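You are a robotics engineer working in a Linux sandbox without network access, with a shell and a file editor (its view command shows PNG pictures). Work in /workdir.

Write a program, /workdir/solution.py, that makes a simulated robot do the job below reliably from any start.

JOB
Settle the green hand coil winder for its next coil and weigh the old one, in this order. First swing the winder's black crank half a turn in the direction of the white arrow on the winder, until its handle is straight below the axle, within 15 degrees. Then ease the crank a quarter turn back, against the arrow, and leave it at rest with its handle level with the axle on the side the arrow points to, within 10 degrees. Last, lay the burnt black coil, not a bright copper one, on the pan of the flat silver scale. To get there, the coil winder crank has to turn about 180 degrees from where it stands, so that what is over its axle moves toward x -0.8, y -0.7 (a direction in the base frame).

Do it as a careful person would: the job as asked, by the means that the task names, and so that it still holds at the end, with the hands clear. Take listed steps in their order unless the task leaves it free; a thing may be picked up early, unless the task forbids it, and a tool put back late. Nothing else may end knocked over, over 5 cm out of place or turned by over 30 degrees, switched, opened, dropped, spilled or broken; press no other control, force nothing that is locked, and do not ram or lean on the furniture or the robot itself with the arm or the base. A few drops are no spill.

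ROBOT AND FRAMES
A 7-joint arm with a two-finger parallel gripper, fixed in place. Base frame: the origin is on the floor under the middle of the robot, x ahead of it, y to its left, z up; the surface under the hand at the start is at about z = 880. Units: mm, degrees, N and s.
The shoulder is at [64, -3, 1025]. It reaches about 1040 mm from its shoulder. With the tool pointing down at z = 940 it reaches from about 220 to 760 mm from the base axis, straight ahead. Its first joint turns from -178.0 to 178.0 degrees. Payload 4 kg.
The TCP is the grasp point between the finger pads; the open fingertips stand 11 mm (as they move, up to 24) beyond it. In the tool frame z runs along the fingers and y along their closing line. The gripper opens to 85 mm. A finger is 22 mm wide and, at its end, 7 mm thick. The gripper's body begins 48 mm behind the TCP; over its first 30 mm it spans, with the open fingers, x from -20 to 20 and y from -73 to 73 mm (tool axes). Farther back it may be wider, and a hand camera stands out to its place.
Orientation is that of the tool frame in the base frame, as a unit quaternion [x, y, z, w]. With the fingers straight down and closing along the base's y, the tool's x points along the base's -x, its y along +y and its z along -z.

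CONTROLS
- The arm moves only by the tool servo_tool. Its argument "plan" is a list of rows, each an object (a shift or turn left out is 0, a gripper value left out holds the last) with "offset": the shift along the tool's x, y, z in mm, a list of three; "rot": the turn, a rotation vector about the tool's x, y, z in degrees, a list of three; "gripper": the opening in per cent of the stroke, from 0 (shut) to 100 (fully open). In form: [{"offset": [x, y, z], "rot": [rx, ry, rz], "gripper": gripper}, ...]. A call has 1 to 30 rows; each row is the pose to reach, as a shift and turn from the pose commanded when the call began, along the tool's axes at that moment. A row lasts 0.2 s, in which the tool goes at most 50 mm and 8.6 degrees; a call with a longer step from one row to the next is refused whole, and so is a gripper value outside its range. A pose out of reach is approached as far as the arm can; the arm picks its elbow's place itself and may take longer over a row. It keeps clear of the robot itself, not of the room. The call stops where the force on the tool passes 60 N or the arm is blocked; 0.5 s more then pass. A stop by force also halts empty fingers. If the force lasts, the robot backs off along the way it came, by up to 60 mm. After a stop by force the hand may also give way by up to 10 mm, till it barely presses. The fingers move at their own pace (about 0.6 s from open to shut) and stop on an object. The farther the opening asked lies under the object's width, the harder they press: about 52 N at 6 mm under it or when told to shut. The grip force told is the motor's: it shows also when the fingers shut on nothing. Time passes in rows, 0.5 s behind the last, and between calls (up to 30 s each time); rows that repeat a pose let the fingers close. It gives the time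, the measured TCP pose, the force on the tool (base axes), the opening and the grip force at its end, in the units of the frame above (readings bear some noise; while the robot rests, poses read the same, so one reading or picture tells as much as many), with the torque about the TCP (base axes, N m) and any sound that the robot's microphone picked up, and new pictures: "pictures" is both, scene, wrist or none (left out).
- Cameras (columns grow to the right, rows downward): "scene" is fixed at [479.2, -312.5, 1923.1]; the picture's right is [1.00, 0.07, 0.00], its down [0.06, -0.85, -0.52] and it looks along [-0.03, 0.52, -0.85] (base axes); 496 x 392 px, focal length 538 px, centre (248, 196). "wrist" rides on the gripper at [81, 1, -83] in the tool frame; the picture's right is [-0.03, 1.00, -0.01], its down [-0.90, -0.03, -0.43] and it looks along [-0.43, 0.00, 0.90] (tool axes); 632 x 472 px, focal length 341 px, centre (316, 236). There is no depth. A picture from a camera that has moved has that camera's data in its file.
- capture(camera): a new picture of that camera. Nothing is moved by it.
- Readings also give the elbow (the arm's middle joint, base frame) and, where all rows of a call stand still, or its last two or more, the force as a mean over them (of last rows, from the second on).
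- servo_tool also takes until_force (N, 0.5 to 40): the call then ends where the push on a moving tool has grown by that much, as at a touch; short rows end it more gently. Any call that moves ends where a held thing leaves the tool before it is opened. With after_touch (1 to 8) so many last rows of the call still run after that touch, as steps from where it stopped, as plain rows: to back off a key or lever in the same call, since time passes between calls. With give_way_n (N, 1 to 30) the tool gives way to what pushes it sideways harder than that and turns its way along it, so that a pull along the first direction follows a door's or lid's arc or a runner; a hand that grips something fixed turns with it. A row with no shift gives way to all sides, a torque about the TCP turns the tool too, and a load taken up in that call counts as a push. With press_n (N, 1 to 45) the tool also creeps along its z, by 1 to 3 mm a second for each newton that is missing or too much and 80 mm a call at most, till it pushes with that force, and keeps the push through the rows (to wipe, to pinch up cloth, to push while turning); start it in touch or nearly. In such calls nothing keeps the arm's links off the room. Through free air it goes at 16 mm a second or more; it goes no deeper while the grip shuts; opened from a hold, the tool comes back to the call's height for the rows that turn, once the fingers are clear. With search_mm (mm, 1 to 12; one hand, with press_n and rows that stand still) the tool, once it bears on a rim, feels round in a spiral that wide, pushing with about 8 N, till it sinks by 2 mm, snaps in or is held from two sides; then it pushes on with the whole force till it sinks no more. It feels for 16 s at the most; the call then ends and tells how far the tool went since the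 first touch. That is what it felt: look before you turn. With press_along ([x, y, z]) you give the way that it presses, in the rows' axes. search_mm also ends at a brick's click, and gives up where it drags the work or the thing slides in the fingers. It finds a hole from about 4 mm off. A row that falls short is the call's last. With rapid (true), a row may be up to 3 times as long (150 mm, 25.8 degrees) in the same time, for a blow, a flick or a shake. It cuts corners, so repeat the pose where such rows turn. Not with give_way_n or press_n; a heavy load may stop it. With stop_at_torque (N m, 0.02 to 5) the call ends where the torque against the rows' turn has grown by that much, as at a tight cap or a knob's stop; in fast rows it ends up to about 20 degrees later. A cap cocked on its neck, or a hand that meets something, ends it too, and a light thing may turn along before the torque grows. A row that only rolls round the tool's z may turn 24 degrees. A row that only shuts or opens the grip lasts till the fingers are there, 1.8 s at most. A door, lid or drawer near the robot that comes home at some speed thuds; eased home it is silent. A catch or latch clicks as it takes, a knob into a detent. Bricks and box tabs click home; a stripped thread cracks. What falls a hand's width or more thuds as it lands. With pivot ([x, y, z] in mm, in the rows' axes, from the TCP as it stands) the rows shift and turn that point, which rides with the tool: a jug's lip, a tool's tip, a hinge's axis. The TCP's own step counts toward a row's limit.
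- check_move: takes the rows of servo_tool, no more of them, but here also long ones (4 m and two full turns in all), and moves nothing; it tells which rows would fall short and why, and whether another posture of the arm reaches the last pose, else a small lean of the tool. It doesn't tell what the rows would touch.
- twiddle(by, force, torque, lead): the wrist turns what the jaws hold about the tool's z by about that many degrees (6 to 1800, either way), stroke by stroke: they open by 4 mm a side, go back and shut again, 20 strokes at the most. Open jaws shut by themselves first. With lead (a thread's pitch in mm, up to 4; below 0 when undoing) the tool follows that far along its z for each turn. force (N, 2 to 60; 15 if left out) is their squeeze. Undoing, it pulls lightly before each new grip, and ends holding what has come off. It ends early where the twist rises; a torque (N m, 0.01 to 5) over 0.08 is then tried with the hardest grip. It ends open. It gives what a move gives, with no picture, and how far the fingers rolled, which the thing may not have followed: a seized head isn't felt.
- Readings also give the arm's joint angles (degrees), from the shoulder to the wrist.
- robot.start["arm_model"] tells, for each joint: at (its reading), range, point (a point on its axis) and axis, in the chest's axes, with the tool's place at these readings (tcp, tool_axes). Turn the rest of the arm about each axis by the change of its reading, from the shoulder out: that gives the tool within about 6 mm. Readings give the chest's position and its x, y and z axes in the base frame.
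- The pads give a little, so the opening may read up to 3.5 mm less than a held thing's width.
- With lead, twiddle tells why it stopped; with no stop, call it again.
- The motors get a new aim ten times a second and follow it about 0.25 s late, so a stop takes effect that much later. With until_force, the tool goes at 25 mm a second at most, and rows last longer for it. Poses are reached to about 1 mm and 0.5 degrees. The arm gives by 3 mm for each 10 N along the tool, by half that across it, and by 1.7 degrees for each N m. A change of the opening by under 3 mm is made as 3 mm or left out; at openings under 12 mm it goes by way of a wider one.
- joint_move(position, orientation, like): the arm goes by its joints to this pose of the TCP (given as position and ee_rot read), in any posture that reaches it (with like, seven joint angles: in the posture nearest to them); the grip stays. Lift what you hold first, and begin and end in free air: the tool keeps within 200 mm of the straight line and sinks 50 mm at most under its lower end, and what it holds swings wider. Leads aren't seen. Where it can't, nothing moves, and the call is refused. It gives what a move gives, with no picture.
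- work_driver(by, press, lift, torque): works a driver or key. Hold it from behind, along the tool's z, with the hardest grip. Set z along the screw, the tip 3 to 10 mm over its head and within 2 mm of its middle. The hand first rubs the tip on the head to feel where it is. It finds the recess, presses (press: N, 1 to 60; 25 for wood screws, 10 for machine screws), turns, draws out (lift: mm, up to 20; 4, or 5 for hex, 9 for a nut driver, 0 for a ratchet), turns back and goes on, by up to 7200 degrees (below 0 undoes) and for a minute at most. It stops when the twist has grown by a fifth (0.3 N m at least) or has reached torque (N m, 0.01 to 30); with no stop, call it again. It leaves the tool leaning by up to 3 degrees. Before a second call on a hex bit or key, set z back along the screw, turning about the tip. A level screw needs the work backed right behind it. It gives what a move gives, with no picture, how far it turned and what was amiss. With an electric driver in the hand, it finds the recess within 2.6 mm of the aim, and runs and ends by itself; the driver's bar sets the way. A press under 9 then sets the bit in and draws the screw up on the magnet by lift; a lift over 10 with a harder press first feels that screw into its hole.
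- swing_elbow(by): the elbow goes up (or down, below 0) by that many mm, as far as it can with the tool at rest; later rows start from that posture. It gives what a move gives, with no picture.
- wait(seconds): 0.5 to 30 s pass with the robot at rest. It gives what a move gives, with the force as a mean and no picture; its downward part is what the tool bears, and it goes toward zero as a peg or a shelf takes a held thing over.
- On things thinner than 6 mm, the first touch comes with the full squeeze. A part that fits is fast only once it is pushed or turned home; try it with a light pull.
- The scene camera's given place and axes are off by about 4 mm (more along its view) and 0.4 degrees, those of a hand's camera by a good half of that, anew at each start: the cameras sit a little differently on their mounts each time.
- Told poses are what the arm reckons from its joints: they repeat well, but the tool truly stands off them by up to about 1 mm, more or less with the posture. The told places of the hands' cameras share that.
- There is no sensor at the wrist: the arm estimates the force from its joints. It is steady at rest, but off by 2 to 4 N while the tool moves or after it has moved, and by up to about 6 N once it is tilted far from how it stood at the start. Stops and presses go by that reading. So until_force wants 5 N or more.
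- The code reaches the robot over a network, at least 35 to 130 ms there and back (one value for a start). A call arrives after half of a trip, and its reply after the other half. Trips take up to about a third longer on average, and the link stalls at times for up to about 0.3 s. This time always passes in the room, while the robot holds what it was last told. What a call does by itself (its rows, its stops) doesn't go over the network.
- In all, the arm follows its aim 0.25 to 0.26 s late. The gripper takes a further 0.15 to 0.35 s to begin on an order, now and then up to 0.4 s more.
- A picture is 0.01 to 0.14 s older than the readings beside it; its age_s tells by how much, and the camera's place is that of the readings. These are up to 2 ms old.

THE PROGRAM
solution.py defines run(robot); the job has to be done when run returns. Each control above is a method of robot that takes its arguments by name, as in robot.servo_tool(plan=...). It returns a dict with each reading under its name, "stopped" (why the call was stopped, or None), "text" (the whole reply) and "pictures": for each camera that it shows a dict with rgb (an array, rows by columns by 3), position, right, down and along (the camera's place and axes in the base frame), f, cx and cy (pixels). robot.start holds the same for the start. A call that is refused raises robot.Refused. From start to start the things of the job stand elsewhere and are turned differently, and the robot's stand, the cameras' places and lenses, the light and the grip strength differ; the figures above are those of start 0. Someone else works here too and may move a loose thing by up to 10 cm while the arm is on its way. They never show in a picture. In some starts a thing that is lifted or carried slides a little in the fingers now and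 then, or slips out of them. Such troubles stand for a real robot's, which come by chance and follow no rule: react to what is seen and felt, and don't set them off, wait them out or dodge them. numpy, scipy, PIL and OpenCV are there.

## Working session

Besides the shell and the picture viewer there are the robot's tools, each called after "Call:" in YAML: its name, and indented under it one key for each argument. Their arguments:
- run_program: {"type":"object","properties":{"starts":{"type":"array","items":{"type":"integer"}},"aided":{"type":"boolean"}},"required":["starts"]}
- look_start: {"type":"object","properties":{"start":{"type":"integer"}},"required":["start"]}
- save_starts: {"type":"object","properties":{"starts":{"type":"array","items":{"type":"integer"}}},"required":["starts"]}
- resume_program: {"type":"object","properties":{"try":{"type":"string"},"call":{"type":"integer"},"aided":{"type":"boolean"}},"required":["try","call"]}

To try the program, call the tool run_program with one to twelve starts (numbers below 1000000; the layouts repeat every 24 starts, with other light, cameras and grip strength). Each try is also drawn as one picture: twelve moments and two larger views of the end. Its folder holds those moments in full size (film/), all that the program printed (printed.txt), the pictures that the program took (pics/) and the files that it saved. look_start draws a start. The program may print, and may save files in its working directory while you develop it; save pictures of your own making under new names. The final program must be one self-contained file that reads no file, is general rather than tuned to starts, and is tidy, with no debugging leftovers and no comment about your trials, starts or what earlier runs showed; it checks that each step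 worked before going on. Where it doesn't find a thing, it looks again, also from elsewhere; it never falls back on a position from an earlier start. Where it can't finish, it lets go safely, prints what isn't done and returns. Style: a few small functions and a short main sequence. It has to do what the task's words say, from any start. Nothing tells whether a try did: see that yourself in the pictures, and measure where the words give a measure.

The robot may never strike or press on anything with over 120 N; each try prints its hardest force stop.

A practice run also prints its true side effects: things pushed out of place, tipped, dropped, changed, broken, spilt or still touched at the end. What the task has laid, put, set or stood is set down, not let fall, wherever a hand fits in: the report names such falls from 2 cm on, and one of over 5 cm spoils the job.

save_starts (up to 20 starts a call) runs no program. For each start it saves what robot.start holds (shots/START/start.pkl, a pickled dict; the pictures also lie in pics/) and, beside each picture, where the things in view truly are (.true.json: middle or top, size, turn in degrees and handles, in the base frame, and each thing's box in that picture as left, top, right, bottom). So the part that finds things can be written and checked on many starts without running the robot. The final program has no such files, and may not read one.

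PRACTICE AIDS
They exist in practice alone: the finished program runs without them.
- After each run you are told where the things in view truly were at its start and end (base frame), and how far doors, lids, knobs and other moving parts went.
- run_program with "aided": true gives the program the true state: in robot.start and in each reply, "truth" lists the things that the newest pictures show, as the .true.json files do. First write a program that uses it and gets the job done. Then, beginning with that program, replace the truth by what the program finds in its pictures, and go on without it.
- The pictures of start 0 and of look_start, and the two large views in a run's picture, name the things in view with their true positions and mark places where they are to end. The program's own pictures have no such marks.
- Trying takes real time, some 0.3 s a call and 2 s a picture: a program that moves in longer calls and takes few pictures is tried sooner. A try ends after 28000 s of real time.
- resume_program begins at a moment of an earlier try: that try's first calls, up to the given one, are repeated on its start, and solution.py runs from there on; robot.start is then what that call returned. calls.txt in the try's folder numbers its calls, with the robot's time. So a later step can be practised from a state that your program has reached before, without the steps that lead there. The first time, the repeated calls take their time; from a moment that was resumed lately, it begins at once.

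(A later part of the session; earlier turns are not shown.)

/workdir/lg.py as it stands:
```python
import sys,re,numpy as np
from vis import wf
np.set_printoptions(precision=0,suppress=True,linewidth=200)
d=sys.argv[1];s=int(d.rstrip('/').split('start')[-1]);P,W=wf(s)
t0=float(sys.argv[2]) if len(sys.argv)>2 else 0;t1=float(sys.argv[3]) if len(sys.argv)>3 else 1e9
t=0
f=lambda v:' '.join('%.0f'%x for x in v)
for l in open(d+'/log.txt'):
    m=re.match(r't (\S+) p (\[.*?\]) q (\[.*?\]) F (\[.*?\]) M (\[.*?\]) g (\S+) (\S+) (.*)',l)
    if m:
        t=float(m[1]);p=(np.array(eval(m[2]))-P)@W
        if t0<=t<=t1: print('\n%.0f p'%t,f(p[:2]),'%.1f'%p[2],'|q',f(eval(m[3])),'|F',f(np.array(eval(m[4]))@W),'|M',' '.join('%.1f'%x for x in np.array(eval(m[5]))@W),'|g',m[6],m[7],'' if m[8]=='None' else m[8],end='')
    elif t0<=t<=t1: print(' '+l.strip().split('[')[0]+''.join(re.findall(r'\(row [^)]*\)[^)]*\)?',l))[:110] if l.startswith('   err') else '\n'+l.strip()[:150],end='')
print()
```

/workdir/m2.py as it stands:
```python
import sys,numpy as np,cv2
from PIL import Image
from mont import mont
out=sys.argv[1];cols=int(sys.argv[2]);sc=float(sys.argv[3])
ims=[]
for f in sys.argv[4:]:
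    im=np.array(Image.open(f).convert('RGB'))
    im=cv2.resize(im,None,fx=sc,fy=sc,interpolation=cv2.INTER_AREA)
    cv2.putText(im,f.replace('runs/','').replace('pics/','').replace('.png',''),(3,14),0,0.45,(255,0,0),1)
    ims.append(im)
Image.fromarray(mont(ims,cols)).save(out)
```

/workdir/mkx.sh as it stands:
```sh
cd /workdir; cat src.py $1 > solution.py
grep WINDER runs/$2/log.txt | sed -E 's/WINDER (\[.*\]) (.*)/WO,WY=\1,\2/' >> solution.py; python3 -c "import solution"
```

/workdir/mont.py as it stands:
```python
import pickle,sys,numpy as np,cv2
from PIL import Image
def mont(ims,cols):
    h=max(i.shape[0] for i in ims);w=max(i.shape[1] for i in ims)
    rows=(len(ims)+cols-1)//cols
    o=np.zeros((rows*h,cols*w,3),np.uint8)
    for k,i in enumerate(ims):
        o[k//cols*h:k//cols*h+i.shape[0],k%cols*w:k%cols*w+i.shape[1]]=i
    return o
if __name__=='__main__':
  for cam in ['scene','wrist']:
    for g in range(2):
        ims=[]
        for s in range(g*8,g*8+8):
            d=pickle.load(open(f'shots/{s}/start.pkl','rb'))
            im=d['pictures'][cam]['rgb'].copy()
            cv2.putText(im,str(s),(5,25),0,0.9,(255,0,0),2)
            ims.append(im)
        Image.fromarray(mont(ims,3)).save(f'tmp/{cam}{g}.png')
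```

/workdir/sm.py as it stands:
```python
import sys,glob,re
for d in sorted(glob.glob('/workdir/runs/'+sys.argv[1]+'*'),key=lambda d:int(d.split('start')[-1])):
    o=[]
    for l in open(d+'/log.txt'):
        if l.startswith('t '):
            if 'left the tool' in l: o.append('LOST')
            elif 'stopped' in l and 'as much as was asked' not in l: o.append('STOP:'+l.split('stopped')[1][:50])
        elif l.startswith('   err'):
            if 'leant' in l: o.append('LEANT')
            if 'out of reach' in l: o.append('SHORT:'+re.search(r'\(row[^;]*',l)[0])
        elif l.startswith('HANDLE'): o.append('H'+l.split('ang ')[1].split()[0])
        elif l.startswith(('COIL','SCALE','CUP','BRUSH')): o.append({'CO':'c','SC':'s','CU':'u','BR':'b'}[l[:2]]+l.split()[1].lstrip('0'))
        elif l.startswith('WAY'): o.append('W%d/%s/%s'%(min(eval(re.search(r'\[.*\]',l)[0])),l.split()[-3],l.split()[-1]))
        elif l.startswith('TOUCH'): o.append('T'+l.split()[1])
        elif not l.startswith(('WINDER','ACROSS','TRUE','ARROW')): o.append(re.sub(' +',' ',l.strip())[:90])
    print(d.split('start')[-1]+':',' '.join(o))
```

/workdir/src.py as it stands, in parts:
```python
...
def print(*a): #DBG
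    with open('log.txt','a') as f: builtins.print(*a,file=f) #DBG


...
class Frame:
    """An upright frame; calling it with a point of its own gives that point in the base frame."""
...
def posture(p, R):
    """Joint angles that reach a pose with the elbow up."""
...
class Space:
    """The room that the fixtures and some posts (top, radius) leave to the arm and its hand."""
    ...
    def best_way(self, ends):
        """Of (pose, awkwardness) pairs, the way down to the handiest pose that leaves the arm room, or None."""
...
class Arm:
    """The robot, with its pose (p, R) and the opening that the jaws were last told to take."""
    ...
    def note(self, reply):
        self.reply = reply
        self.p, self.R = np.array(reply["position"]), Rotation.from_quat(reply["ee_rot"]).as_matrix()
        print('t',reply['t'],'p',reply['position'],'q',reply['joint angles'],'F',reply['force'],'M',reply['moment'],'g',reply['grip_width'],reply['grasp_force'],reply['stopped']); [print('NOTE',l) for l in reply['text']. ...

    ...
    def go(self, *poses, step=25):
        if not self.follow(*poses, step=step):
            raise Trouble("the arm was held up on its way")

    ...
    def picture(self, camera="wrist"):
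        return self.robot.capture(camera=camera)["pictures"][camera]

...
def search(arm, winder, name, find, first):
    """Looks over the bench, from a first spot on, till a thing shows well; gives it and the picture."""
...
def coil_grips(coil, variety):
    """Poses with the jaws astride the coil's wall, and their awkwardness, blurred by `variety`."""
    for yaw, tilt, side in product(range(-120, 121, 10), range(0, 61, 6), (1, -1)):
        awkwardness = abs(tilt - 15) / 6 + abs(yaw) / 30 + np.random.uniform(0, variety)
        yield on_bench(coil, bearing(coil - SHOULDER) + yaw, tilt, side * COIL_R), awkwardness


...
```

Call:
run_program:
  starts: [1021,1022,1023,1024,1025,1026,1027,1028,1029,1030,1031]

```text
start 1021: the program ran to its end; ended at 161 s after 89 calls; force stops 0; side effects: none; picture: runs/035_start1021/film.png
truly, at the start (base frame, mm): coil winder crank middle [219.0, 319.0, 1055.0], turned to 0.0 degrees (shut 0.0, open 360.0); burnt black coil middle [373.0, 742.0, 884.0], turned -133.0 degrees; wire scale pan top [670.0, 45.0, 897.0], turned -60.0 degrees; turn counter hand middle [251.0, 217.0, 1092.0], turned to 0.0 degrees (shut 0.0, open 360.0); winder wire reel middle [383.0, 496.0, 979.0], turned to 0.0 degrees (shut 0.0, open 360.0)
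truly, at the end (base frame, mm): coil winder crank middle [214.0, 315.0, 1049.0], turned to 90.9 degrees (shut 0.0, open 360.0); burnt black coil middle [670.0, 43.0, 902.0], turned -171.0 degrees; wire scale pan top [670.0, 45.0, 897.0], turned -60.0 degrees; winder wire reel middle [383.0, 496.0, 979.0], turned to 90.9 degrees (shut 0.0, open 360.0)
truly, parts that move: coil winder crank turns from 0 (shut) to 360 (open) degrees: 0 at the start, -0.3 to 181.2 on the way, 90.9 at the end; turn counter hand turns from 0 (shut) to 360 (open) degrees: 0 at the start, 0 to 1.8 on the way, 0.9 at the end; winder wire reel turns from 0 (shut) to 360 (open) degrees: 0 at the start, -0.3 to 181.2 on the way, 90.9 at the end; wire scale tare button slides from 0 (shut) to 2 (open) mm: -0 at the start, -0 to -0 on the way, -0 at the end; socket switch turns from -7 (shut) to 7 (open) degrees: -7 at the start, -7 to -7 on the way, -7 at the end; second socket switch turns from -7 (shut) to 7 (open) degrees: 7 at the start, 7 to 7 on the way, 7 at the end

start 1022: the program ran to its end; ended at 160 s after 87 calls; force stops 0; side effects: none; picture: runs/035_start1022/film.png
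truly, at the start (base frame, mm): coil winder crank middle [550.0, 101.0, 1050.0], turned to 0.0 degrees (shut 0.0, open 360.0); burnt black coil middle [870.0, -130.0, 879.0], turned -169.0 degrees; wire scale pan top [309.0, -358.0, 892.0], turned -144.0 degrees; turn counter hand middle [453.0, 59.0, 1087.0], turned to 0.0 degrees (shut 0.0, open 360.0)
truly, at the end (base frame, mm): coil winder crank middle [546.0, 106.0, 1044.0], turned to 90.3 degrees (shut 0.0, open 360.0); burnt black coil middle [309.0, -356.0, 897.0], turned 160.0 degrees; turn counter hand middle [452.0, 58.0, 1087.0], turned to 0.9 degrees (shut 0.0, open 360.0); winder wire reel middle [743.0, -44.0, 974.0], turned to 90.3 degrees (shut 0.0, open 360.0)
truly, parts that move: coil winder crank turns from 0 (shut) to 360 (open) degrees: 0 at the start, -0.3 to 178.8 on the way, 90.3 at the end; turn counter hand turns from 0 (shut) to 360 (open) degrees: 0 at the start, 0 to 1.8 on the way, 0.9 at the end; winder wire reel turns from 0 (shut) to 360 (open) degrees: 0 at the start, -0.3 to 178.8 on the way, 90.3 at the end; socket switch turns from -7 (shut) to 7 (open) degrees: -7 at the start, -7 to -7 on the way, -7 at the end; wire scale tare button slides from 0 (shut) to 2 (open) mm: -0 at the start, -0 to -0 on the way, -0 at the end; right side bench drawer slides from 0 (shut) to 415 (open) mm: 0 at the start, 0 to 0 on the way, 0 at the end; baking oven door turns from 0 (shut) to 110 (open) degrees: 0 at the start, 0 to 0 on the way, 0 at the end

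start 1023: the program ran to its end; ended at 189 s after 100 calls; force stops 0; side effects: none; picture: runs/035_start1023/film.png
truly, at the start (base frame, mm): coil winder crank middle [142.0, 412.0, 1055.0], turned to 0.0 degrees (shut 0.0, open 360.0); burnt black coil middle [272.0, 758.0, 884.0], turned 76.0 degrees; wire scale pan top [505.0, 62.0, 897.0], turned -45.0 degrees; wire scale middle [492.0, 49.0, 888.0], turned -45.0 degrees; wound copper coil middle [593.0, 378.0, 884.0], turned -160.0 degrees; wire scale tare button middle [470.0, -51.0, 898.0], slid to -0.0 (shut 0.0, open 2.0)
truly, at the end (base frame, mm): coil winder crank middle [138.0, 408.0, 1049.0], turned to 89.9 degrees (shut 0.0, open 360.0); burnt black coil middle [505.0, 64.0, 902.0], turned 22.0 degrees; winder wire reel middle [300.0, 594.0, 979.0], turned to 89.9 degrees (shut 0.0, open 360.0)
truly, parts that move: coil winder crank turns from 0 (shut) to 360 (open) degrees: 0 at the start, 0 to 178.6 on the way, 89.9 at the end; wire scale tare button slides from 0 (shut) to 2 (open) mm: -0 at the start, -0 to -0 on the way, -0 at the end; winder wire reel turns from 0 (shut) to 360 (open) degrees: 0 at the start, 0 to 178.6 on the way, 89.9 at the end; turn counter hand turns from 0 (shut) to 360 (open) degrees: 0 at the start, 0 to 1.8 on the way, 0.9 at the end

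start 1024: the program ran to its end; ended at 264 s after 131 calls; force stops 0; side effects: none; picture: runs/035_start1024/film.png
truly, at the start (base frame, mm): coil winder crank middle [393.0, 204.0, 1061.0], turned to 0.0 degrees (shut 0.0, open 360.0); burnt black coil middle [736.0, 355.0, 890.0], turned 153.0 degrees; wire scale pan top [522.0, -293.0, 903.0], turned -98.0 degrees; wire scale tare button middle [411.0, -334.0, 904.0], slid to -0.0 (shut 0.0, open 2.0); wire scale middle [504.0, -290.0, 894.0], turned -98.0 degrees
truly, at the end (base frame, mm): coil winder crank middle [386.0, 204.0, 1055.0], turned to 88.9 degrees (shut 0.0, open 360.0); burnt black coil middle [519.0, -290.0, 908.0], turned 98.0 degrees; turn counter hand middle [354.0, 104.0, 1098.0], turned to 0.9 degrees (shut 0.0, open 360.0); winder wire reel middle [631.0, 237.0, 985.0], turned to 88.9 degrees (shut 0.0, open 360.0)
truly, parts that move: coil winder crank turns from 0 (shut) to 360 (open) degrees: 0 at the start, 0 to 179.7 on the way, 88.9 at the end; wire scale tare button slides from 0 (shut) to 2 (open) mm: -0 at the start, -0 to -0 on the way, -0 at the end; winder wire reel turns from 0 (shut) to 360 (open) degrees: 0 at the start, 0 to 179.7 on the way, 88.9 at the end; turn counter hand turns from 0 (shut) to 360 (open) degrees: 0 at the start, 0 to 1.8 on the way, 0.9 at the end; socket switch turns from -7 (shut) to 7 (open) degrees: -7 at the start, -7 to -7 on the way, -7 at the end

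start 1025: the program ran to its end; ended at 175 s after 99 calls; force stops 0; side effects: none; picture: runs/035_start1025/film.png
truly, at the start (base frame, mm): coil winder crank middle [351.0, -258.0, 1056.0], turned to 0.0 degrees (shut 0.0, open 360.0); burnt black coil middle [695.0, -286.0, 885.0], turned 98.0 degrees; wire scale pan top [136.0, -723.0, 897.0], turned -140.0 degrees; turn counter hand middle [256.0, -307.0, 1093.0], turned to 0.0 degrees (shut 0.0, open 360.0)
truly, at the end (base frame, mm): coil winder crank middle [346.0, -254.0, 1049.0], turned to 97.1 degrees (shut 0.0, open 360.0); burnt black coil middle [138.0, -721.0, 903.0], turned 48.0 degrees; wire scale pan top [136.0, -723.0, 897.0], turned -140.0 degrees; winder wire reel middle [551.0, -393.0, 980.0], turned to 97.1 degrees (shut 0.0, open 360.0)
truly, parts that move: coil winder crank turns from 0 (shut) to 360 (open) degrees: 0 at the start, 0 to 177.6 on the way, 97.1 at the end; turn counter hand turns from 0 (shut) to 360 (open) degrees: 0 at the start, 0 to 1.8 on the way, 1 at the end; winder wire reel turns from 0 (shut) to 360 (open) degrees: 0 at the start, 0 to 177.6 on the way, 97.1 at the end; wire scale tare button slides from 0 (shut) to 2 (open) mm: -0 at the start, -0 to -0 on the way, -0 at the end; left side bench drawer slides from 0 (shut) to 415 (open) mm: 0 at the start, 0 to 0 on the way, 0 at the end; socket switch turns from -7 (shut) to 7 (open) degrees: -7 at the start, -7 to -7 on the way, -7 at the end; second socket switch turns from -7 (shut) to 7 (open) degrees: 7 at the start, 7 to 7 on the way, 7 at the end; right side bench drawer slides from 0 (shut) to 415 (open) mm: 0 at the start, 0 to 0 on the way, 0 at the end

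start 1026: the program ran to its end; ended at 220 s after 120 calls; force stops 0; side effects: none; picture: runs/035_start1026/film.png
truly, at the start (base frame, mm): coil winder crank middle [330.0, 258.0, 1065.0], turned to 0.0 degrees (shut 0.0, open 360.0); burnt black coil middle [726.0, 375.0, 894.0], turned -113.0 degrees; wire scale pan top [313.0, -151.0, 907.0], turned -115.0 degrees; turn counter hand middle [276.0, 167.0, 1102.0], turned to 0.0 degrees (shut 0.0, open 360.0); winder wire reel middle [571.0, 252.0, 989.0], turned to 0.0 degrees (shut 0.0, open 360.0)
truly, at the end (base frame, mm): 
truly, parts that move: coil winder crank turns from 0 (shut) to 360 (open) degrees: 0 at the start, -0.9 to 184.3 on the way, 90.4 at the end; turn counter hand turns from 0 (shut) to 360 (open) degrees: 0 at the start, 0 to 1.8 on the way, 0.9 at the end; winder wire reel turns from 0 (shut) to 360 (open) degrees: 0 at the start, -0.9 to 184.3 on the way, 90.4 at the end; wire scale tare button slides from 0 (shut) to 2 (open) mm: -0 at the start, -0 to -0 on the way, -0 at the end

start 1027: the program ran to its end; ended at 192 s after 102 calls; force stops 0; side effects: none; picture: runs/035_start1027/film.png
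truly, at the start (base frame, mm): coil winder crank middle [325.0, 637.0, 1052.0], turned to 0.0 degrees (shut 0.0, open 360.0); burnt black coil middle [186.0, 736.0, 881.0], turned -10.0 degrees; wire scale pan top [685.0, 413.0, 894.0], turned -39.0 degrees; turn counter hand middle [372.0, 541.0, 1089.0], turned to 0.0 degrees (shut 0.0, open 360.0)
truly, at the end (base frame, mm): coil winder crank middle [321.0, 632.0, 1046.0], turned to 91.1 degrees (shut 0.0, open 360.0); burnt black coil middle [684.0, 413.0, 899.0], turned -42.0 degrees; wire scale pan top [685.0, 413.0, 894.0], turned -39.0 degrees; turn counter hand middle [372.0, 541.0, 1089.0], turned to 0.9 degrees (shut 0.0, open 360.0); winder wire reel middle [460.0, 836.0, 976.0], turned to 91.1 degrees (shut 0.0, open 360.0); wire scale middle [674.0, 399.0, 885.0], turned -39.0 degrees
truly, parts that move: coil winder crank turns from 0 (shut) to 360 (open) degrees: 0 at the start, -0.1 to 179.7 on the way, 91.1 at the end; turn counter hand turns from 0 (shut) to 360 (open) degrees: 0 at the start, 0 to 1.8 on the way, 0.9 at the end; winder wire reel turns from 0 (shut) to 360 (open) degrees: 0 at the start, -0.1 to 179.7 on the way, 91.1 at the end; wire scale tare button slides from 0 (shut) to 2 (open) mm: -0 at the start, -0 to -0 on the way, -0 at the end; vice jaw slides from 0 (shut) to 80 (open) mm: -0 at the start, -0 to -0 on the way, -0 at the end; vice screw bar turns from 0 (shut) to 200 (open) degrees: -0 at the start, -0 to -0 on the way, -0 at the end

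start 1028: the program ran to its end; ended at 183 s after 103 calls; force stops 0; side effects: none; picture: runs/035_start1028/film.png
truly, at the start (base frame, mm): coil winder crank middle [367.0, -250.0, 1057.0], turned to 0.0 degrees (shut 0.0, open 360.0); burnt black coil middle [725.0, -381.0, 886.0], turned 3.0 degrees; wire scale pan top [83.0, -696.0, 898.0], turned -129.0 degrees
truly, at the end (base frame, mm): coil winder crank middle [363.0, -245.0, 1050.0], turned to 92.7 degrees (shut 0.0, open 360.0); burnt black coil middle [78.0, -693.0, 904.0], turned -30.0 degrees; wire scale pan top [83.0, -696.0, 898.0], turned -129.0 degrees; winder wire reel middle [537.0, -421.0, 980.0], turned to 92.7 degrees (shut 0.0, open 360.0)
truly, parts that move: coil winder crank turns from 0 (shut) to 360 (open) degrees: 0 at the start, 0 to 176.8 on the way, 92.7 at the end; winder wire reel turns from 0 (shut) to 360 (open) degrees: 0 at the start, 0 to 176.8 on the way, 92.7 at the end; turn counter hand turns from 0 (shut) to 360 (open) degrees: 0 at the start, 0 to 1.8 on the way, 0.9 at the end; wire scale tare button slides from 0 (shut) to 2 (open) mm: -0 at the start, -0 to -0 on the way, -0 at the end

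start 1029: the program ran to its end; ended at 178 s after 100 calls; force stops 0; side effects: none; picture: runs/035_start1029/film.png
truly, at the start (base frame, mm): coil winder crank middle [214.0, 391.0, 1061.0], turned to 0.0 degrees (shut 0.0, open 360.0); burnt black coil middle [282.0, 727.0, 890.0], turned 165.0 degrees; wire scale pan top [626.0, 57.0, 903.0], turned -56.0 degrees; wire scale tare button middle [570.0, -46.0, 904.0], slid to -0.0 (shut 0.0, open 2.0); wire scale middle [611.0, 47.0, 894.0], turned -56.0 degrees
truly, at the end (base frame, mm): coil winder crank middle [209.0, 386.0, 1055.0], turned to 90.3 degrees (shut 0.0, open 360.0); burnt black coil middle [629.0, 57.0, 908.0], turned 81.0 degrees; wire scale pan top [626.0, 57.0, 903.0], turned -56.0 degrees; winder wire reel middle [361.0, 581.0, 985.0], turned to 90.3 degrees (shut 0.0, open 360.0)
truly, parts that move: coil winder crank turns from 0 (shut) to 360 (open) degrees: 0 at the start, 0 to 181 on the way, 90.3 at the end; wire scale tare button slides from 0 (shut) to 2 (open) mm: -0 at the start, -0 to -0 on the way, -0 at the end; winder wire reel turns from 0 (shut) to 360 (open) degrees: 0 at the start, 0 to 181 on the way, 90.3 at the end; turn counter hand turns from 0 (shut) to 360 (open) degrees: 0 at the start, 0 to 1.8 on the way, 0.9 at the end; baking oven door turns from 0 (shut) to 110 (open) degrees: 0 at the start, 0 to 0 on the way, 0 at the end

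start 1030: the program ran to its end; ended at 283 s after 147 calls; force stops 0; side effects: none; picture: runs/035_start1030/film.png
truly, at the start (base frame, mm): coil winder crank middle [476.0, 208.0, 1057.0], turned to 0.0 degrees (shut 0.0, open 360.0); burnt black coil middle [867.0, 521.0, 886.0], turned -21.0 degrees; wire scale pan top [618.0, -287.0, 899.0], turned -67.0 degrees
truly, at the end (base frame, mm): coil winder crank middle [470.0, 208.0, 1051.0], turned to 90.6 degrees (shut 0.0, open 360.0); burnt black coil middle [617.0, -282.0, 904.0], turned -91.0 degrees; wire scale pan top [618.0, -287.0, 899.0], turned -67.0 degrees; winder wire reel middle [713.0, 253.0, 981.0], turned to 90.6 degrees (shut 0.0, open 360.0)
truly, parts that move: coil winder crank turns from 0 (shut) to 360 (open) degrees: 0 at the start, -0.1 to 181.1 on the way, 90.6 at the end; winder wire reel turns from 0 (shut) to 360 (open) degrees: 0 at the start, -0.1 to 181.1 on the way, 90.6 at the end; turn counter hand turns from 0 (shut) to 360 (open) degrees: 0 at the start, 0 to 1.8 on the way, 0.9 at the end; wire scale tare button slides from 0 (shut) to 2 (open) mm: -0 at the start, -0 to -0 on the way, -0 at the end; left side bench drawer slides from 0 (shut) to 415 (open) mm: 0 at the start, 0 to 0 on the way, 0 at the end; right side bench drawer slides from 0 (shut) to 415 (open) mm: 0 at the start, 0 to 0 on the way, 0 at the end; baking oven door turns from 0 (shut) to 110 (open) degrees: 0 at the start, 0 to 0 on the way, 0 at the end

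start 1031: the program ran to its end; ended at 180 s after 102 calls; force stops 0; side effects: none; picture: runs/035_start1031/film.png
truly, at the start (base frame, mm): coil winder crank middle [647.0, 67.0, 1057.0], turned to 0.0 degrees (shut 0.0, open 360.0); burnt black coil middle [790.0, 243.0, 886.0], turned -98.0 degrees; wire scale pan top [695.0, -419.0, 898.0], turned -90.0 degrees
truly, at the end (base frame, mm): coil winder crank middle [641.0, 66.0, 1050.0], turned to 94.0 degrees (shut 0.0, open 360.0); burnt black coil middle [697.0, -415.0, 904.0], turned -108.0 degrees; wire scale pan top [695.0, -419.0, 898.0], turned -90.0 degrees; turn counter hand middle [612.0, -34.0, 1094.0], turned to 0.9 degrees (shut 0.0, open 360.0); winder wire reel middle [885.0, 109.0, 980.0], turned to 94.0 degrees (shut 0.0, open 360.0)
truly, parts that move: coil winder crank turns from 0 (shut) to 360 (open) degrees: 0 at the start, -0.3 to 179.6 on the way, 94 at the end; winder wire reel turns from 0 (shut) to 360 (open) degrees: 0 at the start, -0.3 to 179.6 on the way, 94 at the end; turn counter hand turns from 0 (shut) to 360 (open) degrees: 0 at the start, 0 to 1.8 on the way, 0.9 at the end; wire scale tare button slides from 0 (shut) to 2 (open) mm: -0 at the start, -0 to -0 on the way, -0 at the end
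```

```bash
cd /workdir && python3 sm.py 035; for d in runs/034_* runs/035_*; do python3 lg.py $d | grep -B1 "left the" | grep -v ACROSS | cut -c1-130 | sed "s|^|$d |"; done
```

```text
1021: H-0.2 H-178.9 H-178.7 H89.8 s.85 s.88 c.75 c.74 u.65 W27/36/-4 c.51 T0.3 c.49 W46/36/16 s.48 T29.0 s.88 c.81 DONE [ 0.6 -1.5 -3.5] H90.4
1022: H-1.0 H179.2 H179.2 H90.6 s.91 c.80 c.80 u.59 W25/48/14 c.61 T-0.5 c.52 W28/48/26 s.39 T26.9 s.90 c.83 DONE [ 0.2 0.4 -3.5] H89.7
1023: H-0.3 H178.8 H178.7 H88.1 s.86 s.86 c.81 u.58 W36/24/-4 c.42 Attempt broken off: the coil has moved. s.87 c.81 c.81 u.61 W26/18/-14 c.62 T1.2 c.53 W44/18/-7 s.49 T25.3 s.86 c.87 DONE [0. 4. 5.5] H88.3
1024: H-0.7 H179.8 H179.6 H91.5 s.88 c.76 c.76 u.47 W31/18/-4 STOP: in row 13: the arm was blocked (upper arm on some NOTE the upper arm leant on something, up to 70 N Attempt broken off: the arm was held up on its way. s.87 c.76 u.47 W35/18/-4 STOP: in row 15: the arm was blocked (upper arm on some NOTE the upper arm leant on something, up to 69 N Attempt broken off: the arm was held up on its way. s.87 c.75 u.53 W31/18/-4 NOTE the upper arm leant on something, up to 51 N LEANT Attempt broken off: the arm was held up on its way. STOP: in row 5: the arm was blocked; the commanded pose NOTE the upper arm leant on something, up to 56 N s.87 c.76 u.51 W31/18/-4 c.61 NOTE the upper arm leant on something, up to 23 N T0.0 NOTE the upper arm leant on something, up to 17 N c.38 W96/18/-6 NOTE the upper arm leant on something, up to 19 N s.43 T26.0 s.87 c.88 DONE [-2.5 -2.2 5.5] H103.9 H92.7
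1025: H0.1 H172.6 H177.7 H177.9 H94.2 s.86 c.78 u.77 W25/12/-5 c.60 T3.4 c.47 W38/12/-4 s.44 T26.9 s.87 c.86 DONE [-2.2 2. -3.5] H93.9
1026: H-0.7 H-177.2 H-177.2 H91.8 s.86 s.89 c.75 c.78 u.04 W25/30/6 c.46 Attempt broken off: the coil has moved. s.88 c.78 c.76 u.39 W26/30/-24 c.49 T-1.0 c.39 W35/30/-65 LOST NOTE heard: thud Attempt broken off: the load didn't get to its place. s.89 c.17 c.72 c.75 u.00 W32/18/-2 c.51 T-0.7 c.30 W32/18/48 s.37 T23.1 s.89 c.80 DONE [-1.1 -1.5 -3.5] H92.1
1027: H-0.2 H179.8 H179.8 H90.1 s.87 c.79 c.79 u.15 W43/12/-4 c.56 T1.4 c.46 W44/12/-4 LOST Attempt broken off: the load didn't get to its place. s.88 c.79 u.15 W34/12/16 c.60 T1.3 c.52 W33/12/-4 s.59 T31.4 s.88 c.84 DONE [ 0. 2. -3.5] H90.0
1028: H-0.6 H176.8 H176.9 H94.2 s.88 s.89 c.81 u.89 W30/18/26 c.44 Attempt broken off: the coil has moved. s.89 c.78 c.77 u.84 W35/42/-4 c.60 T-0.2 c.51 W47/42/16 s.42 T23.5 s.88 c.87 DONE [ 1. -3.9 5.5] H93.0
1029: H0.1 H-179.4 H-179.3 H91.6 s.85 s.85 c.79 u.85 W37/18/-4 c.35 Attempt broken off: the coil has moved. s.85 c.78 c.78 u.66 W36/30/16 c.61 T1.1 c.37 W57/30/-5 s.40 T29.6 s.85 c.84 DONE [0.1 4.8 5.5] H91.8
1030: H0.1 H-178.8 H-178.9 H90.8 s.87 c.75 c.78 u.66 W9/60/-13 W24/62/-30 c.55 T-1.5 DRAG [-291. 260. -164.] [23, 41, 53, 60, 69, 68, 59, 52] s.88 c.76 c.79 u.68 W27/18/-4 c.57 T-0.2 c.51 W49/18/5 LOST Attempt broken off: the load didn't get to its place. s.87 c.79 u.68 W33/18/37 c.43 Attempt broken off: the coil has moved. s.88 c.76 c.76 u.67 W31/36/27 c.52 T-0.8 c.46 W29/36/-5 LOST Attempt broken off: the load didn't get to its place. s.87 c.77 c.78 u.00 W32/18/4 c.56 T0.1 c.46 W34/18/5 s.46 T24.4 s.88 c.83 DONE [-2.7 -0.3 -3.5] H90.5
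1031: H0.2 H179.7 H179.8 H91.6 s.82 s.86 c.77 c.78 u.57 W39/12/26 c.48 Attempt broken off: the coil has moved. s.83 c.79 c.79 u.57 W35/30/-37 c.56 T2.4 c.43 W38/30/4 s.46 T31.2 s.82 c.86 DONE [-2.3 3.9 -3.5] H91.3
runs/034_start1008 131 p -239 387 -19.9 |q 67 57 -9 33 36 58 -46 |F 1 1 1 |M -0.4 -0.0 0.2 |g 0.0 29.2 stopped in row 9: the held thing left the tool
runs/034_start1008 --
runs/034_start1008 162 p -225 386 -33.9 |q 62 56 -5 34 17 57 -23 |F 2 1 0 |M -0.2 0.2 0.3 |g 0.0 29.8 stopped in row 6: the held thing left the tool;
runs/034_start1015 131 p -256 378 -25.7 |q 4 45 -21 60 30 37 -23 |F -1 1 1 |M -0.3 -0.1 -0.4 |g 0.0 36.7 stopped in row 6: the held thing left the to
runs/034_start1015 --
runs/034_start1015 168 p 74 234 -26.7 |q -30 25 -17 94 -5 20 17 |F -1 1 -0 |M -0.0 -0.0 -0.3 |g 0.0 38.8 stopped in row 28: the held thing left the t
runs/034_start1017 129 p 11 330 -36.8 |q 25 21 3 93 8 37 -18 |F 0 0 2 |M -0.3 0.0 -0.1 |g 0.0 64.2 stopped in row 23: the held thing left the tool; t
runs/034_start1018 169 p 9 193 -28.1 |q 7 29 -16 75 14 59 -19 |F -1 0 1 |M -0.3 -0.2 0.1 |g 12.8 55.7  err 2.3 0.4 
runs/034_start1018 171 p 159 177 -85.1 |q -5 28 -11 87 11 48 -17 |F -1 -0 1 |M -0.2 -0.1 0.1 |g 0.0 44.8 stopped in row 8: the held thing left the to
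runs/035_start1026 162 p 35 169 35.5 |q 74 15 51 93 19 70 -79 |F -0 -1 0 |M 0.0 -0.1 0.1 |g 0.0 48.7 stopped in row 30: the held thing left the tool;
runs/035_start1027 129 p -307 -35 0.5 |q 81 55 -13 23 13 84 -7 |F 2 -2 1 |M 0.2 0.1 0.1 |g 0.0 50.0 stopped in row 6: the held thing left the tool; t
runs/035_start1030 163 p -335 239 -40.9 |q 32 59 -26 24 26 76 -11 |F 0 1 4 |M -0.3 -0.0 -0.1 |g 0.0 70.0 stopped in row 5: the held thing left the to
runs/035_start1030 --
runs/035_start1030 227 p 58 320 -83.4 |q -1 43 -9 69 -1 33 13 |F -0 2 2 |M -0.2 -0.2 -0.2 |g 0.0 69.3 stopped in row 28: the held thing left the tool
```

```bash
cd /workdir && python3 lg.py runs/035_start1024 0 135 | grep -v "ACROSS\|ARROW" | cut -c1-150 | awk 'NR<8 || NR>44'
```

```text
0 p 291 -84 190.3 |q -10 4 29 66 -2 110 -142 |F 0 0 0 |M 0.0 0.0 0.0 |g 85.2 0.0 
5 p 291 -84 190.1 |q -16 4 22 66 -2 111 -1 |F 0 1 -0 |M -0.1 -0.2 -0.1 |g 85.2 0.1  err 0.4 0.3 
12 p 35 -17 169.5 |q 30 6 -5 72 26 109 -116 |F 1 2 0 |M -0.0 0.3 -0.0 |g 85.2 0.1 
12 p 36 -17 168.8 |q 30 6 -5 73 26 109 -117 |F -0 1 -0 |M 0.0 -0.1 0.1 |g 85.2 0.0  err 0.7 0.3 
15 p 116 -53 154.4 |q 29 -27 16 102 13 74 -101 |F 0 2 -0 |M 0.0 0.1 -0.1 |g 85.2 0.0  err 0.8 0.3 
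WINDER [394.7, 111.7, 1056.9] -87.14499948420843
84 p 122 -57 -53.1 |q -32 26 -15 96 -13 93 -74 |F -1 -0 -1 |M -0.0 0.0 -0.3 |g 45.2 0.1 
86 p 122 -59 -55.1 |q -54 3 -11 126 -39 66 -16 |F -1 1 0 |M -0.1 -0.1 -0.2 |g 45.2 0.0  err 1.1 0.4 
88 p 122 -58 -55.0 |q -54 2 -11 127 -39 66 -16 |F 1 3 0 |M -0.1 -0.0 -0.4 |g 21.6 18.9 
90 p 122 -80 1.0 |q -38 18 -18 96 -14 98 -72 |F 2 5 -2 |M -0.0 -0.3 -0.7 |g 21.6 19.0  err 1.5 0.4 
92 p 122 -80 1.0 |q -38 18 -18 96 -14 98 -72 |F -0 0 -0 |M -0.0 -0.2 -0.5 |g 45.2 0.0 
96 p 122 -98 142.5 |q -27 -23 -7 99 -11 86 -67 |F -1 0 -0 |M 0.1 -0.1 -0.2 |g 45.2 0.1  err 1.7 0.6 
98 p 122 -98 181.8 |q -27 -22 -7 90 -11 92 -69 |F -1 1 0 |M -0.0 -0.1 -0.3 |g 45.2 0.0  err 0.6 0.0 
99 p 122 -98 181.7 |q -27 -22 -7 91 -11 92 -69 |F -1 1 0 |M 0.0 -0.1 -0.3 |g 85.2 0.1 
100 p 104 -54 161.6 |q -25 -24 -9 100 -13 76 -71 |F -0 1 0 |M 0.1 -0.1 -0.0 |g 85.2 0.1  err 0.7 0.5 
103 p 25 -16 176.4 |q -9 14 -62 69 36 117 -129 |F 0 -0 -0 |M 0.4 -0.0 0.1 |g 85.2 0.2  err 1.7 0.6 
HANDLE [154.1 -82.5  -2.1] ang 91.5 0.513
106 p 328 48 207.5 |q -64 13 -51 59 15 94 -10 |F -1 1 2 |M -0.1 -0.1 0.0 |g 85.2 0.1  err 0.5 0.2 
SCALE 0.88 [ 411.  102. -152.] -9
112 p -249 215 198.2 |q 20 38 -56 30 43 93 -12 |F -0 2 0 |M 0.0 -0.0 -0.1 |g 85.2 0.0  err 3.2 0.4 
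COIL 0.76 [-222.  352. -164.]
114 p -181 244 205.5 |q 12 37 -55 31 41 92 -12 |F 1 1 0 |M -0.1 0.0 -0.1 |g 85.2 0.2  err 0.8 0.4 
COIL 0.76 [-224.  352. -164.]
CUP 0.47 [-504.  250.  -80.]
WAY room [35, 35, 34, 31] tilt 18 yaw -4
116 p -181 244 205.7 |q 12 36 -55 31 41 92 -12 |F 1 1 0 |M -0.1 0.1 -0.1 |g 32.4 0.0 
118 p -244 256 181.3 |q 25 44 -49 17 45 96 -11 |F -1 1 0 |M 0.1 -0.1 -0.1 |g 32.4 0.0  err 0.9 0.1 
121 p -244 256 182.3 |q 26 44 -48 17 44 96 -11 |F -1 1 0 |M 0.0 -0.1 -0.4 |g 32.8 0.0 
125 p -289 310 -48.8 |q 22 57 -46 36 44 76 -19 |F -1 1 1 |M 0.1 0.1 -0.1 |g 32.8 0.0 stopped in row 13: the arm was blocked (upper arm on something ou
NOTE the upper arm leant on something, up to 70 N err 66.2 3.1 
Attempt broken off: the arm was held up on its way.
128 p -256 255 182.9 |q 27 44 -44 17 40 95 -11 |F -0 0 0 |M 0.1 -0.0 -0.3 |g 32.8 0.0  err 1.0 0.2 
130 p -257 255 182.2 |q 27 44 -44 17 40 95 -11 |F -0 0 1 |M 0.0 -0.0 -0.3 |g 85.2 0.1 
```

View /workdir/runs/035_start1024/film.png

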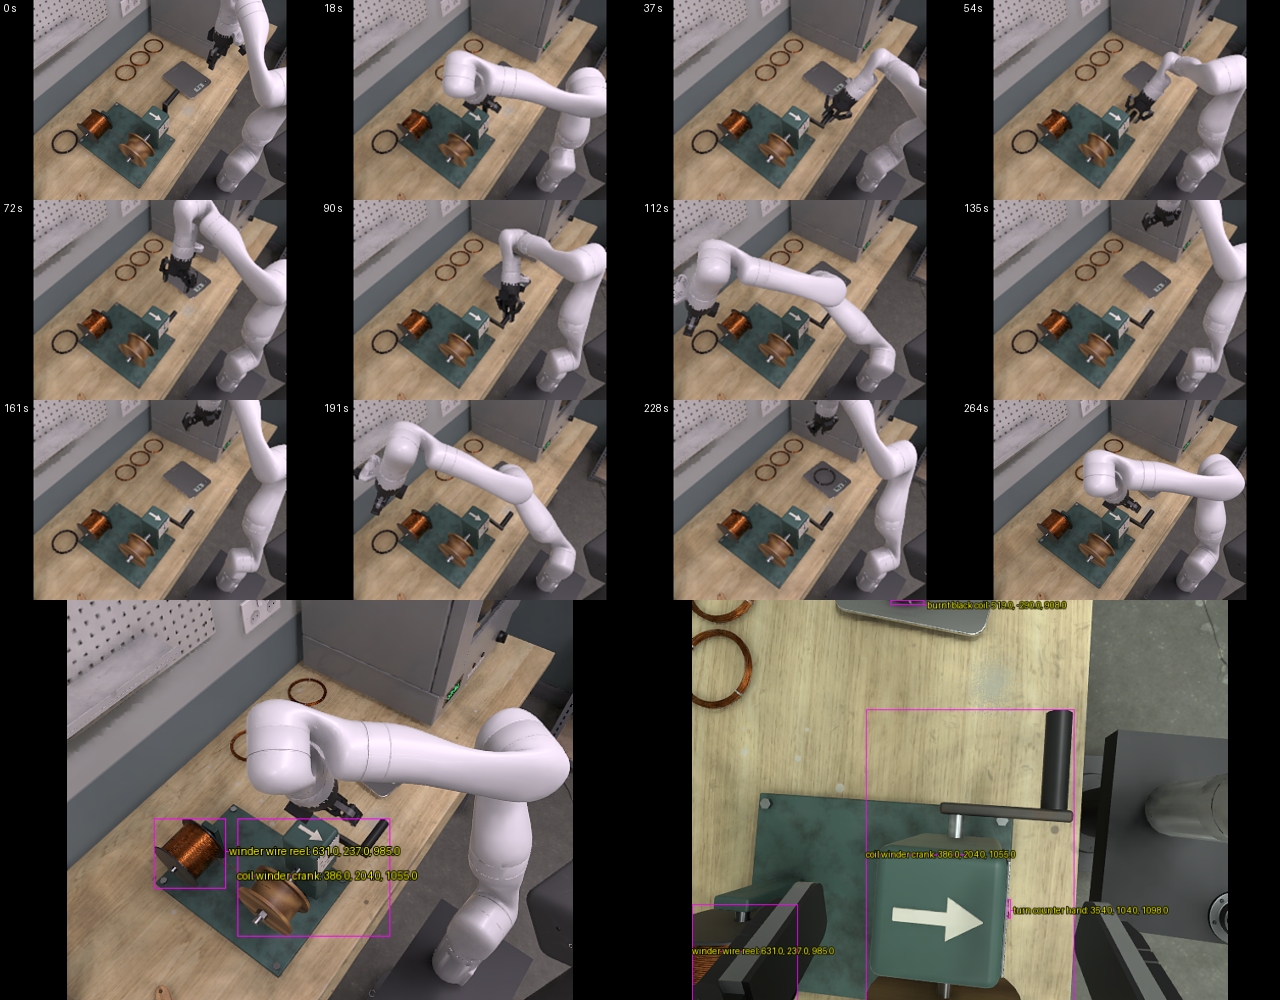

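```bash
cd /workdir && grep -n "blocked\|leant" runs/035_start1024/log.txt | cut -c1-620 | head -12; python3 lg.py runs/035_start1024 195 232 | grep -v "ACROSS\|ARROW" | cut -c1-130
```

```text
104:t 124.8 p [694.4, 407.9, 1006.2] q [21.9, 56.8, -45.9, 35.8, 43.9, 76.0, -19.1] F [1.0, 0.7, 0.7] M [0.12, -0.06, -0.12] g 32.8 0.0 stopped in row 13: the arm was blocked (upper arm on something outside); the commanded pose is now the measured one
105:NOTE the upper arm leant on something, up to 70 N
123:t 150.5 p [692.2, 406.6, 983.5] q [22.1, 57.0, -41.8, 38.2, 40.5, 73.6, -19.5] F [1.4, -0.4, -0.1] M [0.24, 0.01, 0.0] g 32.0 0.0 stopped in row 15: the arm was blocked (upper arm on something outside); the commanded pose is now the measured one
124:NOTE the upper arm leant on something, up to 69 N
143:NOTE the upper arm leant on something, up to 51 N
144:   err 16.2 1.2 [32. 57.  0. 36.  2. 69. -5.] t: 175.5 position: [706.4, 404.1, 957.7] ee_rot: [0.957, 0.236, 0.162, -0.039] force: [2.0, -0.8, 0.6] moment: [0.04, 0.18, -0.26] grip_width: 31.6 grasp_force: 0.1 joint angles: [23.4, 59.4, -36.1, 35.4, 35.9, 72.3, -16.5] elbow: [392.8, 137.2, 1242.0] joints allow a turn about the tool's z of: [170.0, -190.0] the upper arm leant on something, up to 51 N chest position: [-1.6, -0.0, 1024.8] chest axes: [[1.0, 0.0, 0.0018], [0.0, 1.0, -0.0001], [-0.0018, 0.0001, 1.0]] hardest press of base, trunk or arm so far: 69 N stops so far: 2
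146:t 177.8 p [701.6, 396.8, 989.8] q [23.6, 57.2, -36.0, 33.6, 34.8, 75.9, -15.8] F [1.3, 0.4, -0.2] M [0.1, 0.11, -0.18] g 31.6 0.1 stopped in row 5: the arm was blocked; the commanded pose is now the measured one
147:NOTE the upper arm leant on something, up to 56 N
166:NOTE the upper arm leant on something, up to 23 N
170:NOTE the upper arm leant on something, up to 17 N
178:NOTE the upper arm leant on something, up to 19 N

195 p -243 256 182.6 |q 27 43 -36 17 32 95 -9 |F -0 1 0 |M 0.0 0.0 -0.0 |g 32.0 0.0  err 1.1 0.2 
197 p -243 256 182.7 |q 27 42 -29 18 27 94 -9 |F -1 2 0 |M 0.0 -0.3 0.1 |g 32.0 0.1 
201 p -281 324 -113.6 |q 25 59 -28 36 28 70 -14 |F 0 3 0 |M -0.1 -0.0 -0.1 |g 32.0 0.0  err 0.8 0.2 
COIL 0.61 [-222.  354. -164.]
205 p -280 326 -143.1 |q 24 60 -27 40 28 66 -15 |F 0 0 2 |M -0.0 -0.1 0.0 |g 32.0 0.3 stopped in row 15: the force on the tool cha
NOTE the upper arm leant on something, up to 23 N err 15.0 0.6 
TOUCH 0.0
206 p -279 327 -139.9 |q 25 60 -27 39 28 67 -15 |F -1 1 2 |M 0.2 -0.1 -0.2 |g 12.7 36.6 
NOTE the upper arm leant on something, up to 17 N
COIL 0.38 [-222.  360. -164.]
WAY room [96, 176, 148, 131] tilt 18 yaw -6
214 p 2 240 -5.8 |q -2 29 -26 74 20 64 -24 |F -1 2 -1 |M -0.1 -0.1 0.1 |g 12.7 36.7 
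NOTE the upper arm leant on something, up to 19 N err 4.1 0.5 
218 p 352 130 -81.4 |q -37 24 -17 94 14 46 -18 |F -0 1 -0 |M 0.1 -0.1 -0.1 |g 12.7 37.0  err 0.8 0.2 
SCALE 0.43 [ 410.  106. -152.] -12
223 p 352 131 -122.1 |q -36 27 -15 98 16 39 -20 |F 0 0 1 |M 0.2 0.0 0.1 |g 12.7 36.9 stopped in row 17: the force on the tool chan
TOUCH 26.0
224 p 352 130 -122.0 |q -36 27 -15 98 16 39 -20 |F -1 0 1 |M 0.1 -0.1 -0.0 |g 30.4 0.1 
228 p 351 130 181.1 |q -33 21 -15 48 10 93 -11 |F 0 1 -1 |M -0.1 -0.1 -0.2 |g 30.4 0.0  err 1.4 0.5 
230 p 351 130 181.6 |q -33 21 -15 48 10 93 -11 |F 1 1 0 |M -0.1 0.1 -0.1 |g 85.2 0.0 
232 p 374 63 225.7 |q -41 16 -14 47 6 98 -3 |F 0 1 0 |M -0.1 0.2 -0.1 |g 85.2 0.0  err 0.8 0.4 
SCALE 0.87 [ 409.  102. -152.] -9
```

```bash
cd /workdir && grep -n " 20[0-9]\.[0-9] s\| 19[0-9]\.[0-9] s\| 11[5-9]\.[0-9] s\| 12[0-5]\.[0-9] s" runs/035_start1024/calls.txt; cat > x_b.py <<'E'


def run(robot):
    arm = Arm(robot)
    cv2.imwrite('my_a.png',cv2.resize(arm.picture('scene')['rgb'][...,::-1],None,fx=2,fy=2,interpolation=cv2.INTER_CUBIC))
    print(robot.wait(seconds=1)['text'])
    for i in range(4):
        print(robot.swing_elbow(by=150)['text'])
    cv2.imwrite('my_b.png',cv2.resize(arm.picture('scene')['rgb'][...,::-1],None,fx=2,fy=2,interpolation=cv2.INTER_CUBIC))
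E
sh mkx.sh x_b.py 035_start1024
```

```text
65:65 116.2 s servo_tool
66:66 117.9 s servo_tool
67:67 120.8 s swing_elbow
68:68 124.8 s servo_tool
93:93 190.5 s servo_tool
94:94 190.6 s capture
95:95 192.9 s servo_tool
96:96 195.2 s servo_tool
97:97 196.8 s swing_elbow
98:98 201.2 s servo_tool
99:99 201.3 s capture
100:100 205.2 s servo_tool
101:101 206.4 s servo_tool
102:102 206.5 s capture
```

Call:
resume_program:
  try: "035_start1024"
  call: 100

```text
start 1024: the program ran to its end; ended at 212 s after 7 calls; force stops 0; side effects: the hand isn't clear of burnt coil; picture: runs/036_start1024/film.png
truly, at the start (base frame, mm): coil winder crank middle [393.0, 204.0, 1061.0], turned to 0.0 degrees (shut 0.0, open 360.0); burnt black coil middle [736.0, 355.0, 890.0], turned 153.0 degrees; wire scale pan top [522.0, -293.0, 903.0], turned -98.0 degrees; wire scale tare button middle [411.0, -334.0, 904.0], slid to -0.0 (shut 0.0, open 2.0); wire scale middle [504.0, -290.0, 894.0], turned -98.0 degrees
truly, at the end (base frame, mm): coil winder crank middle [386.0, 204.0, 1054.0], turned to 101.6 degrees (shut 0.0, open 360.0); burnt black coil middle [736.0, 355.0, 890.0], turned 153.0 degrees; wire scale pan top [522.0, -293.0, 903.0], turned -98.0 degrees; winder wire reel middle [631.0, 237.0, 985.0], turned to 101.6 degrees (shut 0.0, open 360.0); varnish brush middle [404.0, 514.0, 893.0], turned 155.0 degrees
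truly, parts that move: coil winder crank turns from 0 (shut) to 360 (open) degrees: 0 at the start, 0 to 179.7 on the way, 101.6 at the end; wire scale tare button slides from 0 (shut) to 2 (open) mm: -0 at the start, -0 to -0 on the way, -0 at the end; winder wire reel turns from 0 (shut) to 360 (open) degrees: 0 at the start, 0 to 179.7 on the way, 101.6 at the end; socket switch turns from -7 (shut) to 7 (open) degrees: -7 at the start, -7 to -7 on the way, -7 at the end
```

```bash
cd /workdir && grep -v "chest\|ee_rot\|moment\|grip_w\|grasp_f\|joints allow\|stops so\|hardest" runs/036_start1024/log.txt | cut -c1-200; python3 m2.py /tmp/a.png 2 0.8 runs/036_start1024/my_{a,b}.png
```

```text
t 205.2 p [711.0, 399.2, 911.6] q [24.4, 60.0, -26.6, 39.9, 28.0, 65.8, -15.4] F [0.2, -0.3, 2.4] M [-0.15, 0.02, 0.01] g 32.0 0.2 stopped in row 15: the force on the tool changed by as much as was as
NOTE the upper arm leant on something, up to 23 N
t: 207.0
position: [710.9, 397.8, 913.7]
force: [1.3, 0.2, 0.7]
mean force: [1.08, 0.03, 0.84]
joint angles: [24.6, 60.1, -26.5, 39.0, 27.9, 66.8, -15.2]
elbow: [392.8, 146.1, 1237.1]
the upper arm leant on something, up to 16 N
t: 208.2
position: [710.6, 399.4, 911.6]
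force: [1.1, -0.7, 1.8]
joint angles: [26.1, 59.6, -21.3, 39.0, 22.7, 66.1, -13.3]
elbow: [388.1, 154.1, 1239.9]
out of reach, approached as far as the arm can: row 1
the upper arm leant on something, up to 16 N
t: 209.5
position: [710.4, 399.6, 911.6]
force: [0.8, -0.3, 1.7]
joint angles: [29.1, 58.5, -10.5, 39.4, 12.1, 64.9, -9.4]
elbow: [375.9, 168.9, 1246.0]
out of reach, approached as far as the arm can: row 1
t: 210.4
position: [710.4, 399.5, 911.5]
force: [0.8, 0.1, 2.2]
joint angles: [29.0, 58.5, -10.5, 39.4, 12.1, 64.9, -9.4]
elbow: [375.9, 168.9, 1246.0]
out of reach, approached as far as the arm can: row 1
t: 211.3
position: [710.4, 399.5, 911.5]
force: [0.9, 0.1, 2.1]
joint angles: [29.0, 58.5, -10.5, 39.4, 12.1, 64.9, -9.4]
elbow: [375.9, 168.9, 1246.0]
out of reach, approached as far as the arm can: row 1
```

View /tmp/a.png

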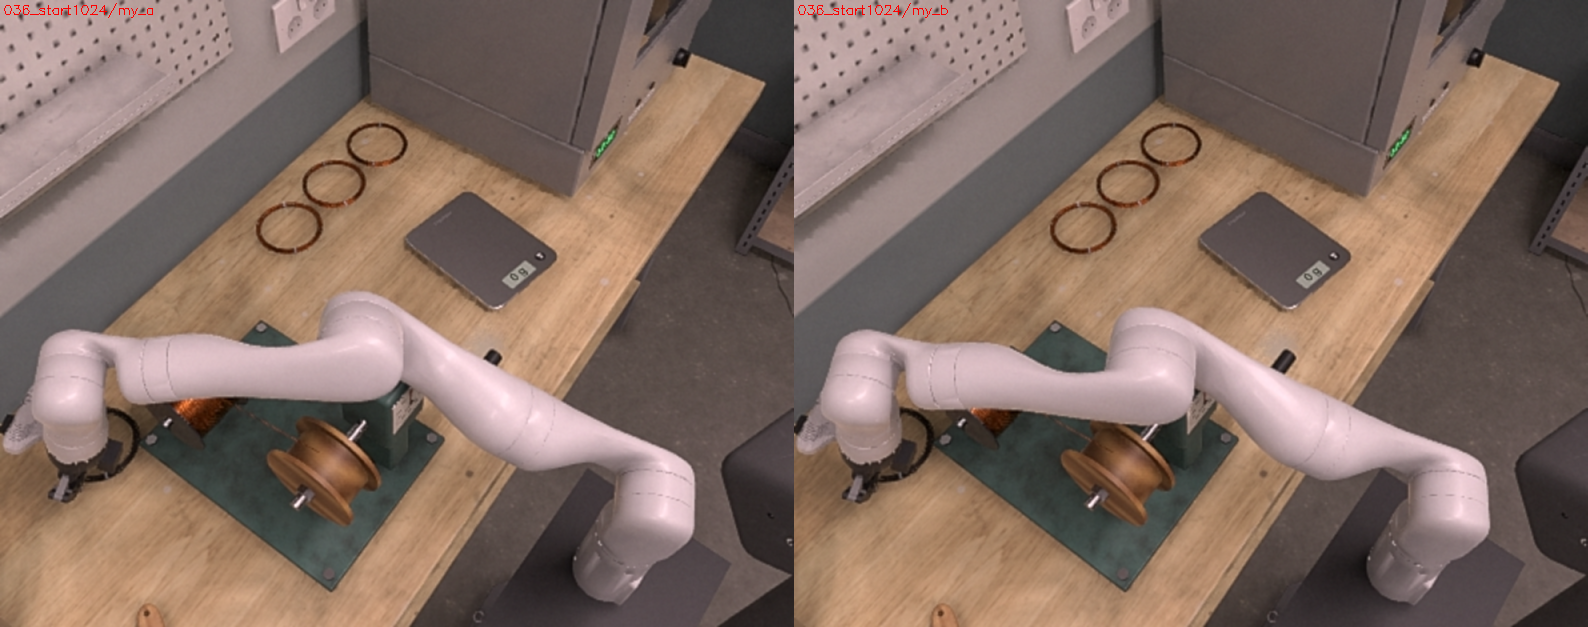

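```bash
cd /workdir && cat > x_b.py <<'E'


def run(robot):
    arm = Arm(robot)
    winder=Frame(np.array(WO),WY)
    p,R=arm.p,arm.R
    for j3 in (0,0,-50,0,15):
        q=posture(p,R); q[2]=j3; q[4]-=j3
        try:
            arm.note(robot.joint_move(position=p.tolist(), like=q.tolist(), orientation=Rotation.from_matrix(R).as_quat().tolist()))
        except robot.Refused as e: print('REF',e)
        print('like',q.round())
    way=Space(winder).best_way(coil_grips(winder(-224,352,-164.5),0))
    arm.go(way[1]); arm.go(way[2])
    print(robot.swing_elbow(by=150)['joint angles'])
    arm.go(way[1]); arm.go(way[0])
E
sh mkx.sh x_b.py 035_start1024; python3 - <<'E'
import glob,re
for f in sorted(glob.glob('/workdir/runs/03[345]*/log.txt')):
    L=open(f).read().splitlines();o=[]
    for i,l in enumerate(L):
        if l.startswith('t '): q=eval(re.search(r' q (\[.*?\])',l)[1])
        if l.startswith('TOUCH'): o.append('%d/%d'%(q[2],q[3]))
    print(f.split('/')[-2][9:],*o[:6],end=' | ')
E
```

```text
124 -12/49 -10/58 0/50 1/62 2/62 5/60 | 196 -7/50 -1/50 -1/14 -14/133 | 220 -7/50 -5/51 -3/52 -19/35 0/22 18/57 | 244 8/49 14/48 16/25 -13/22 3/95 | 1008 -7/41 -4/36 1/41 -29/107 | 1009 -20/27 0/94 | 1010 -20/35 -18/29 | 1011 -28/67 -64/133 | 1013 -41/35 -37/77 | 1014 -25/25 -24/89 | 1015 -14/66 -12/68 -5/60 -2/51 | 1016 4/25 14/99 | 1017 -4/68 5/95 17/129 | 1018 -16/40 -18/33 -16/85 -1/85 | 1019 -23/68 -17/64 | 1020 -25/37 -20/70 | 1021 -6/61 -25/107 | 1022 151/69 120/139 | 1023 -2/29 9/116 | 1024 -26/39 -15/97 | 1025 -22/51 -14/41 | 1026 23/55 117/128 82/128 | 1027 -13/30 -17/34 -6/25 | 1028 -1/64 -27/97 | 1029 -26/42 1/105 | 1030 -8/34 -26/26 -22/37 -3/25 1/81 | 1031 -3/24 -16/61 | 
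```

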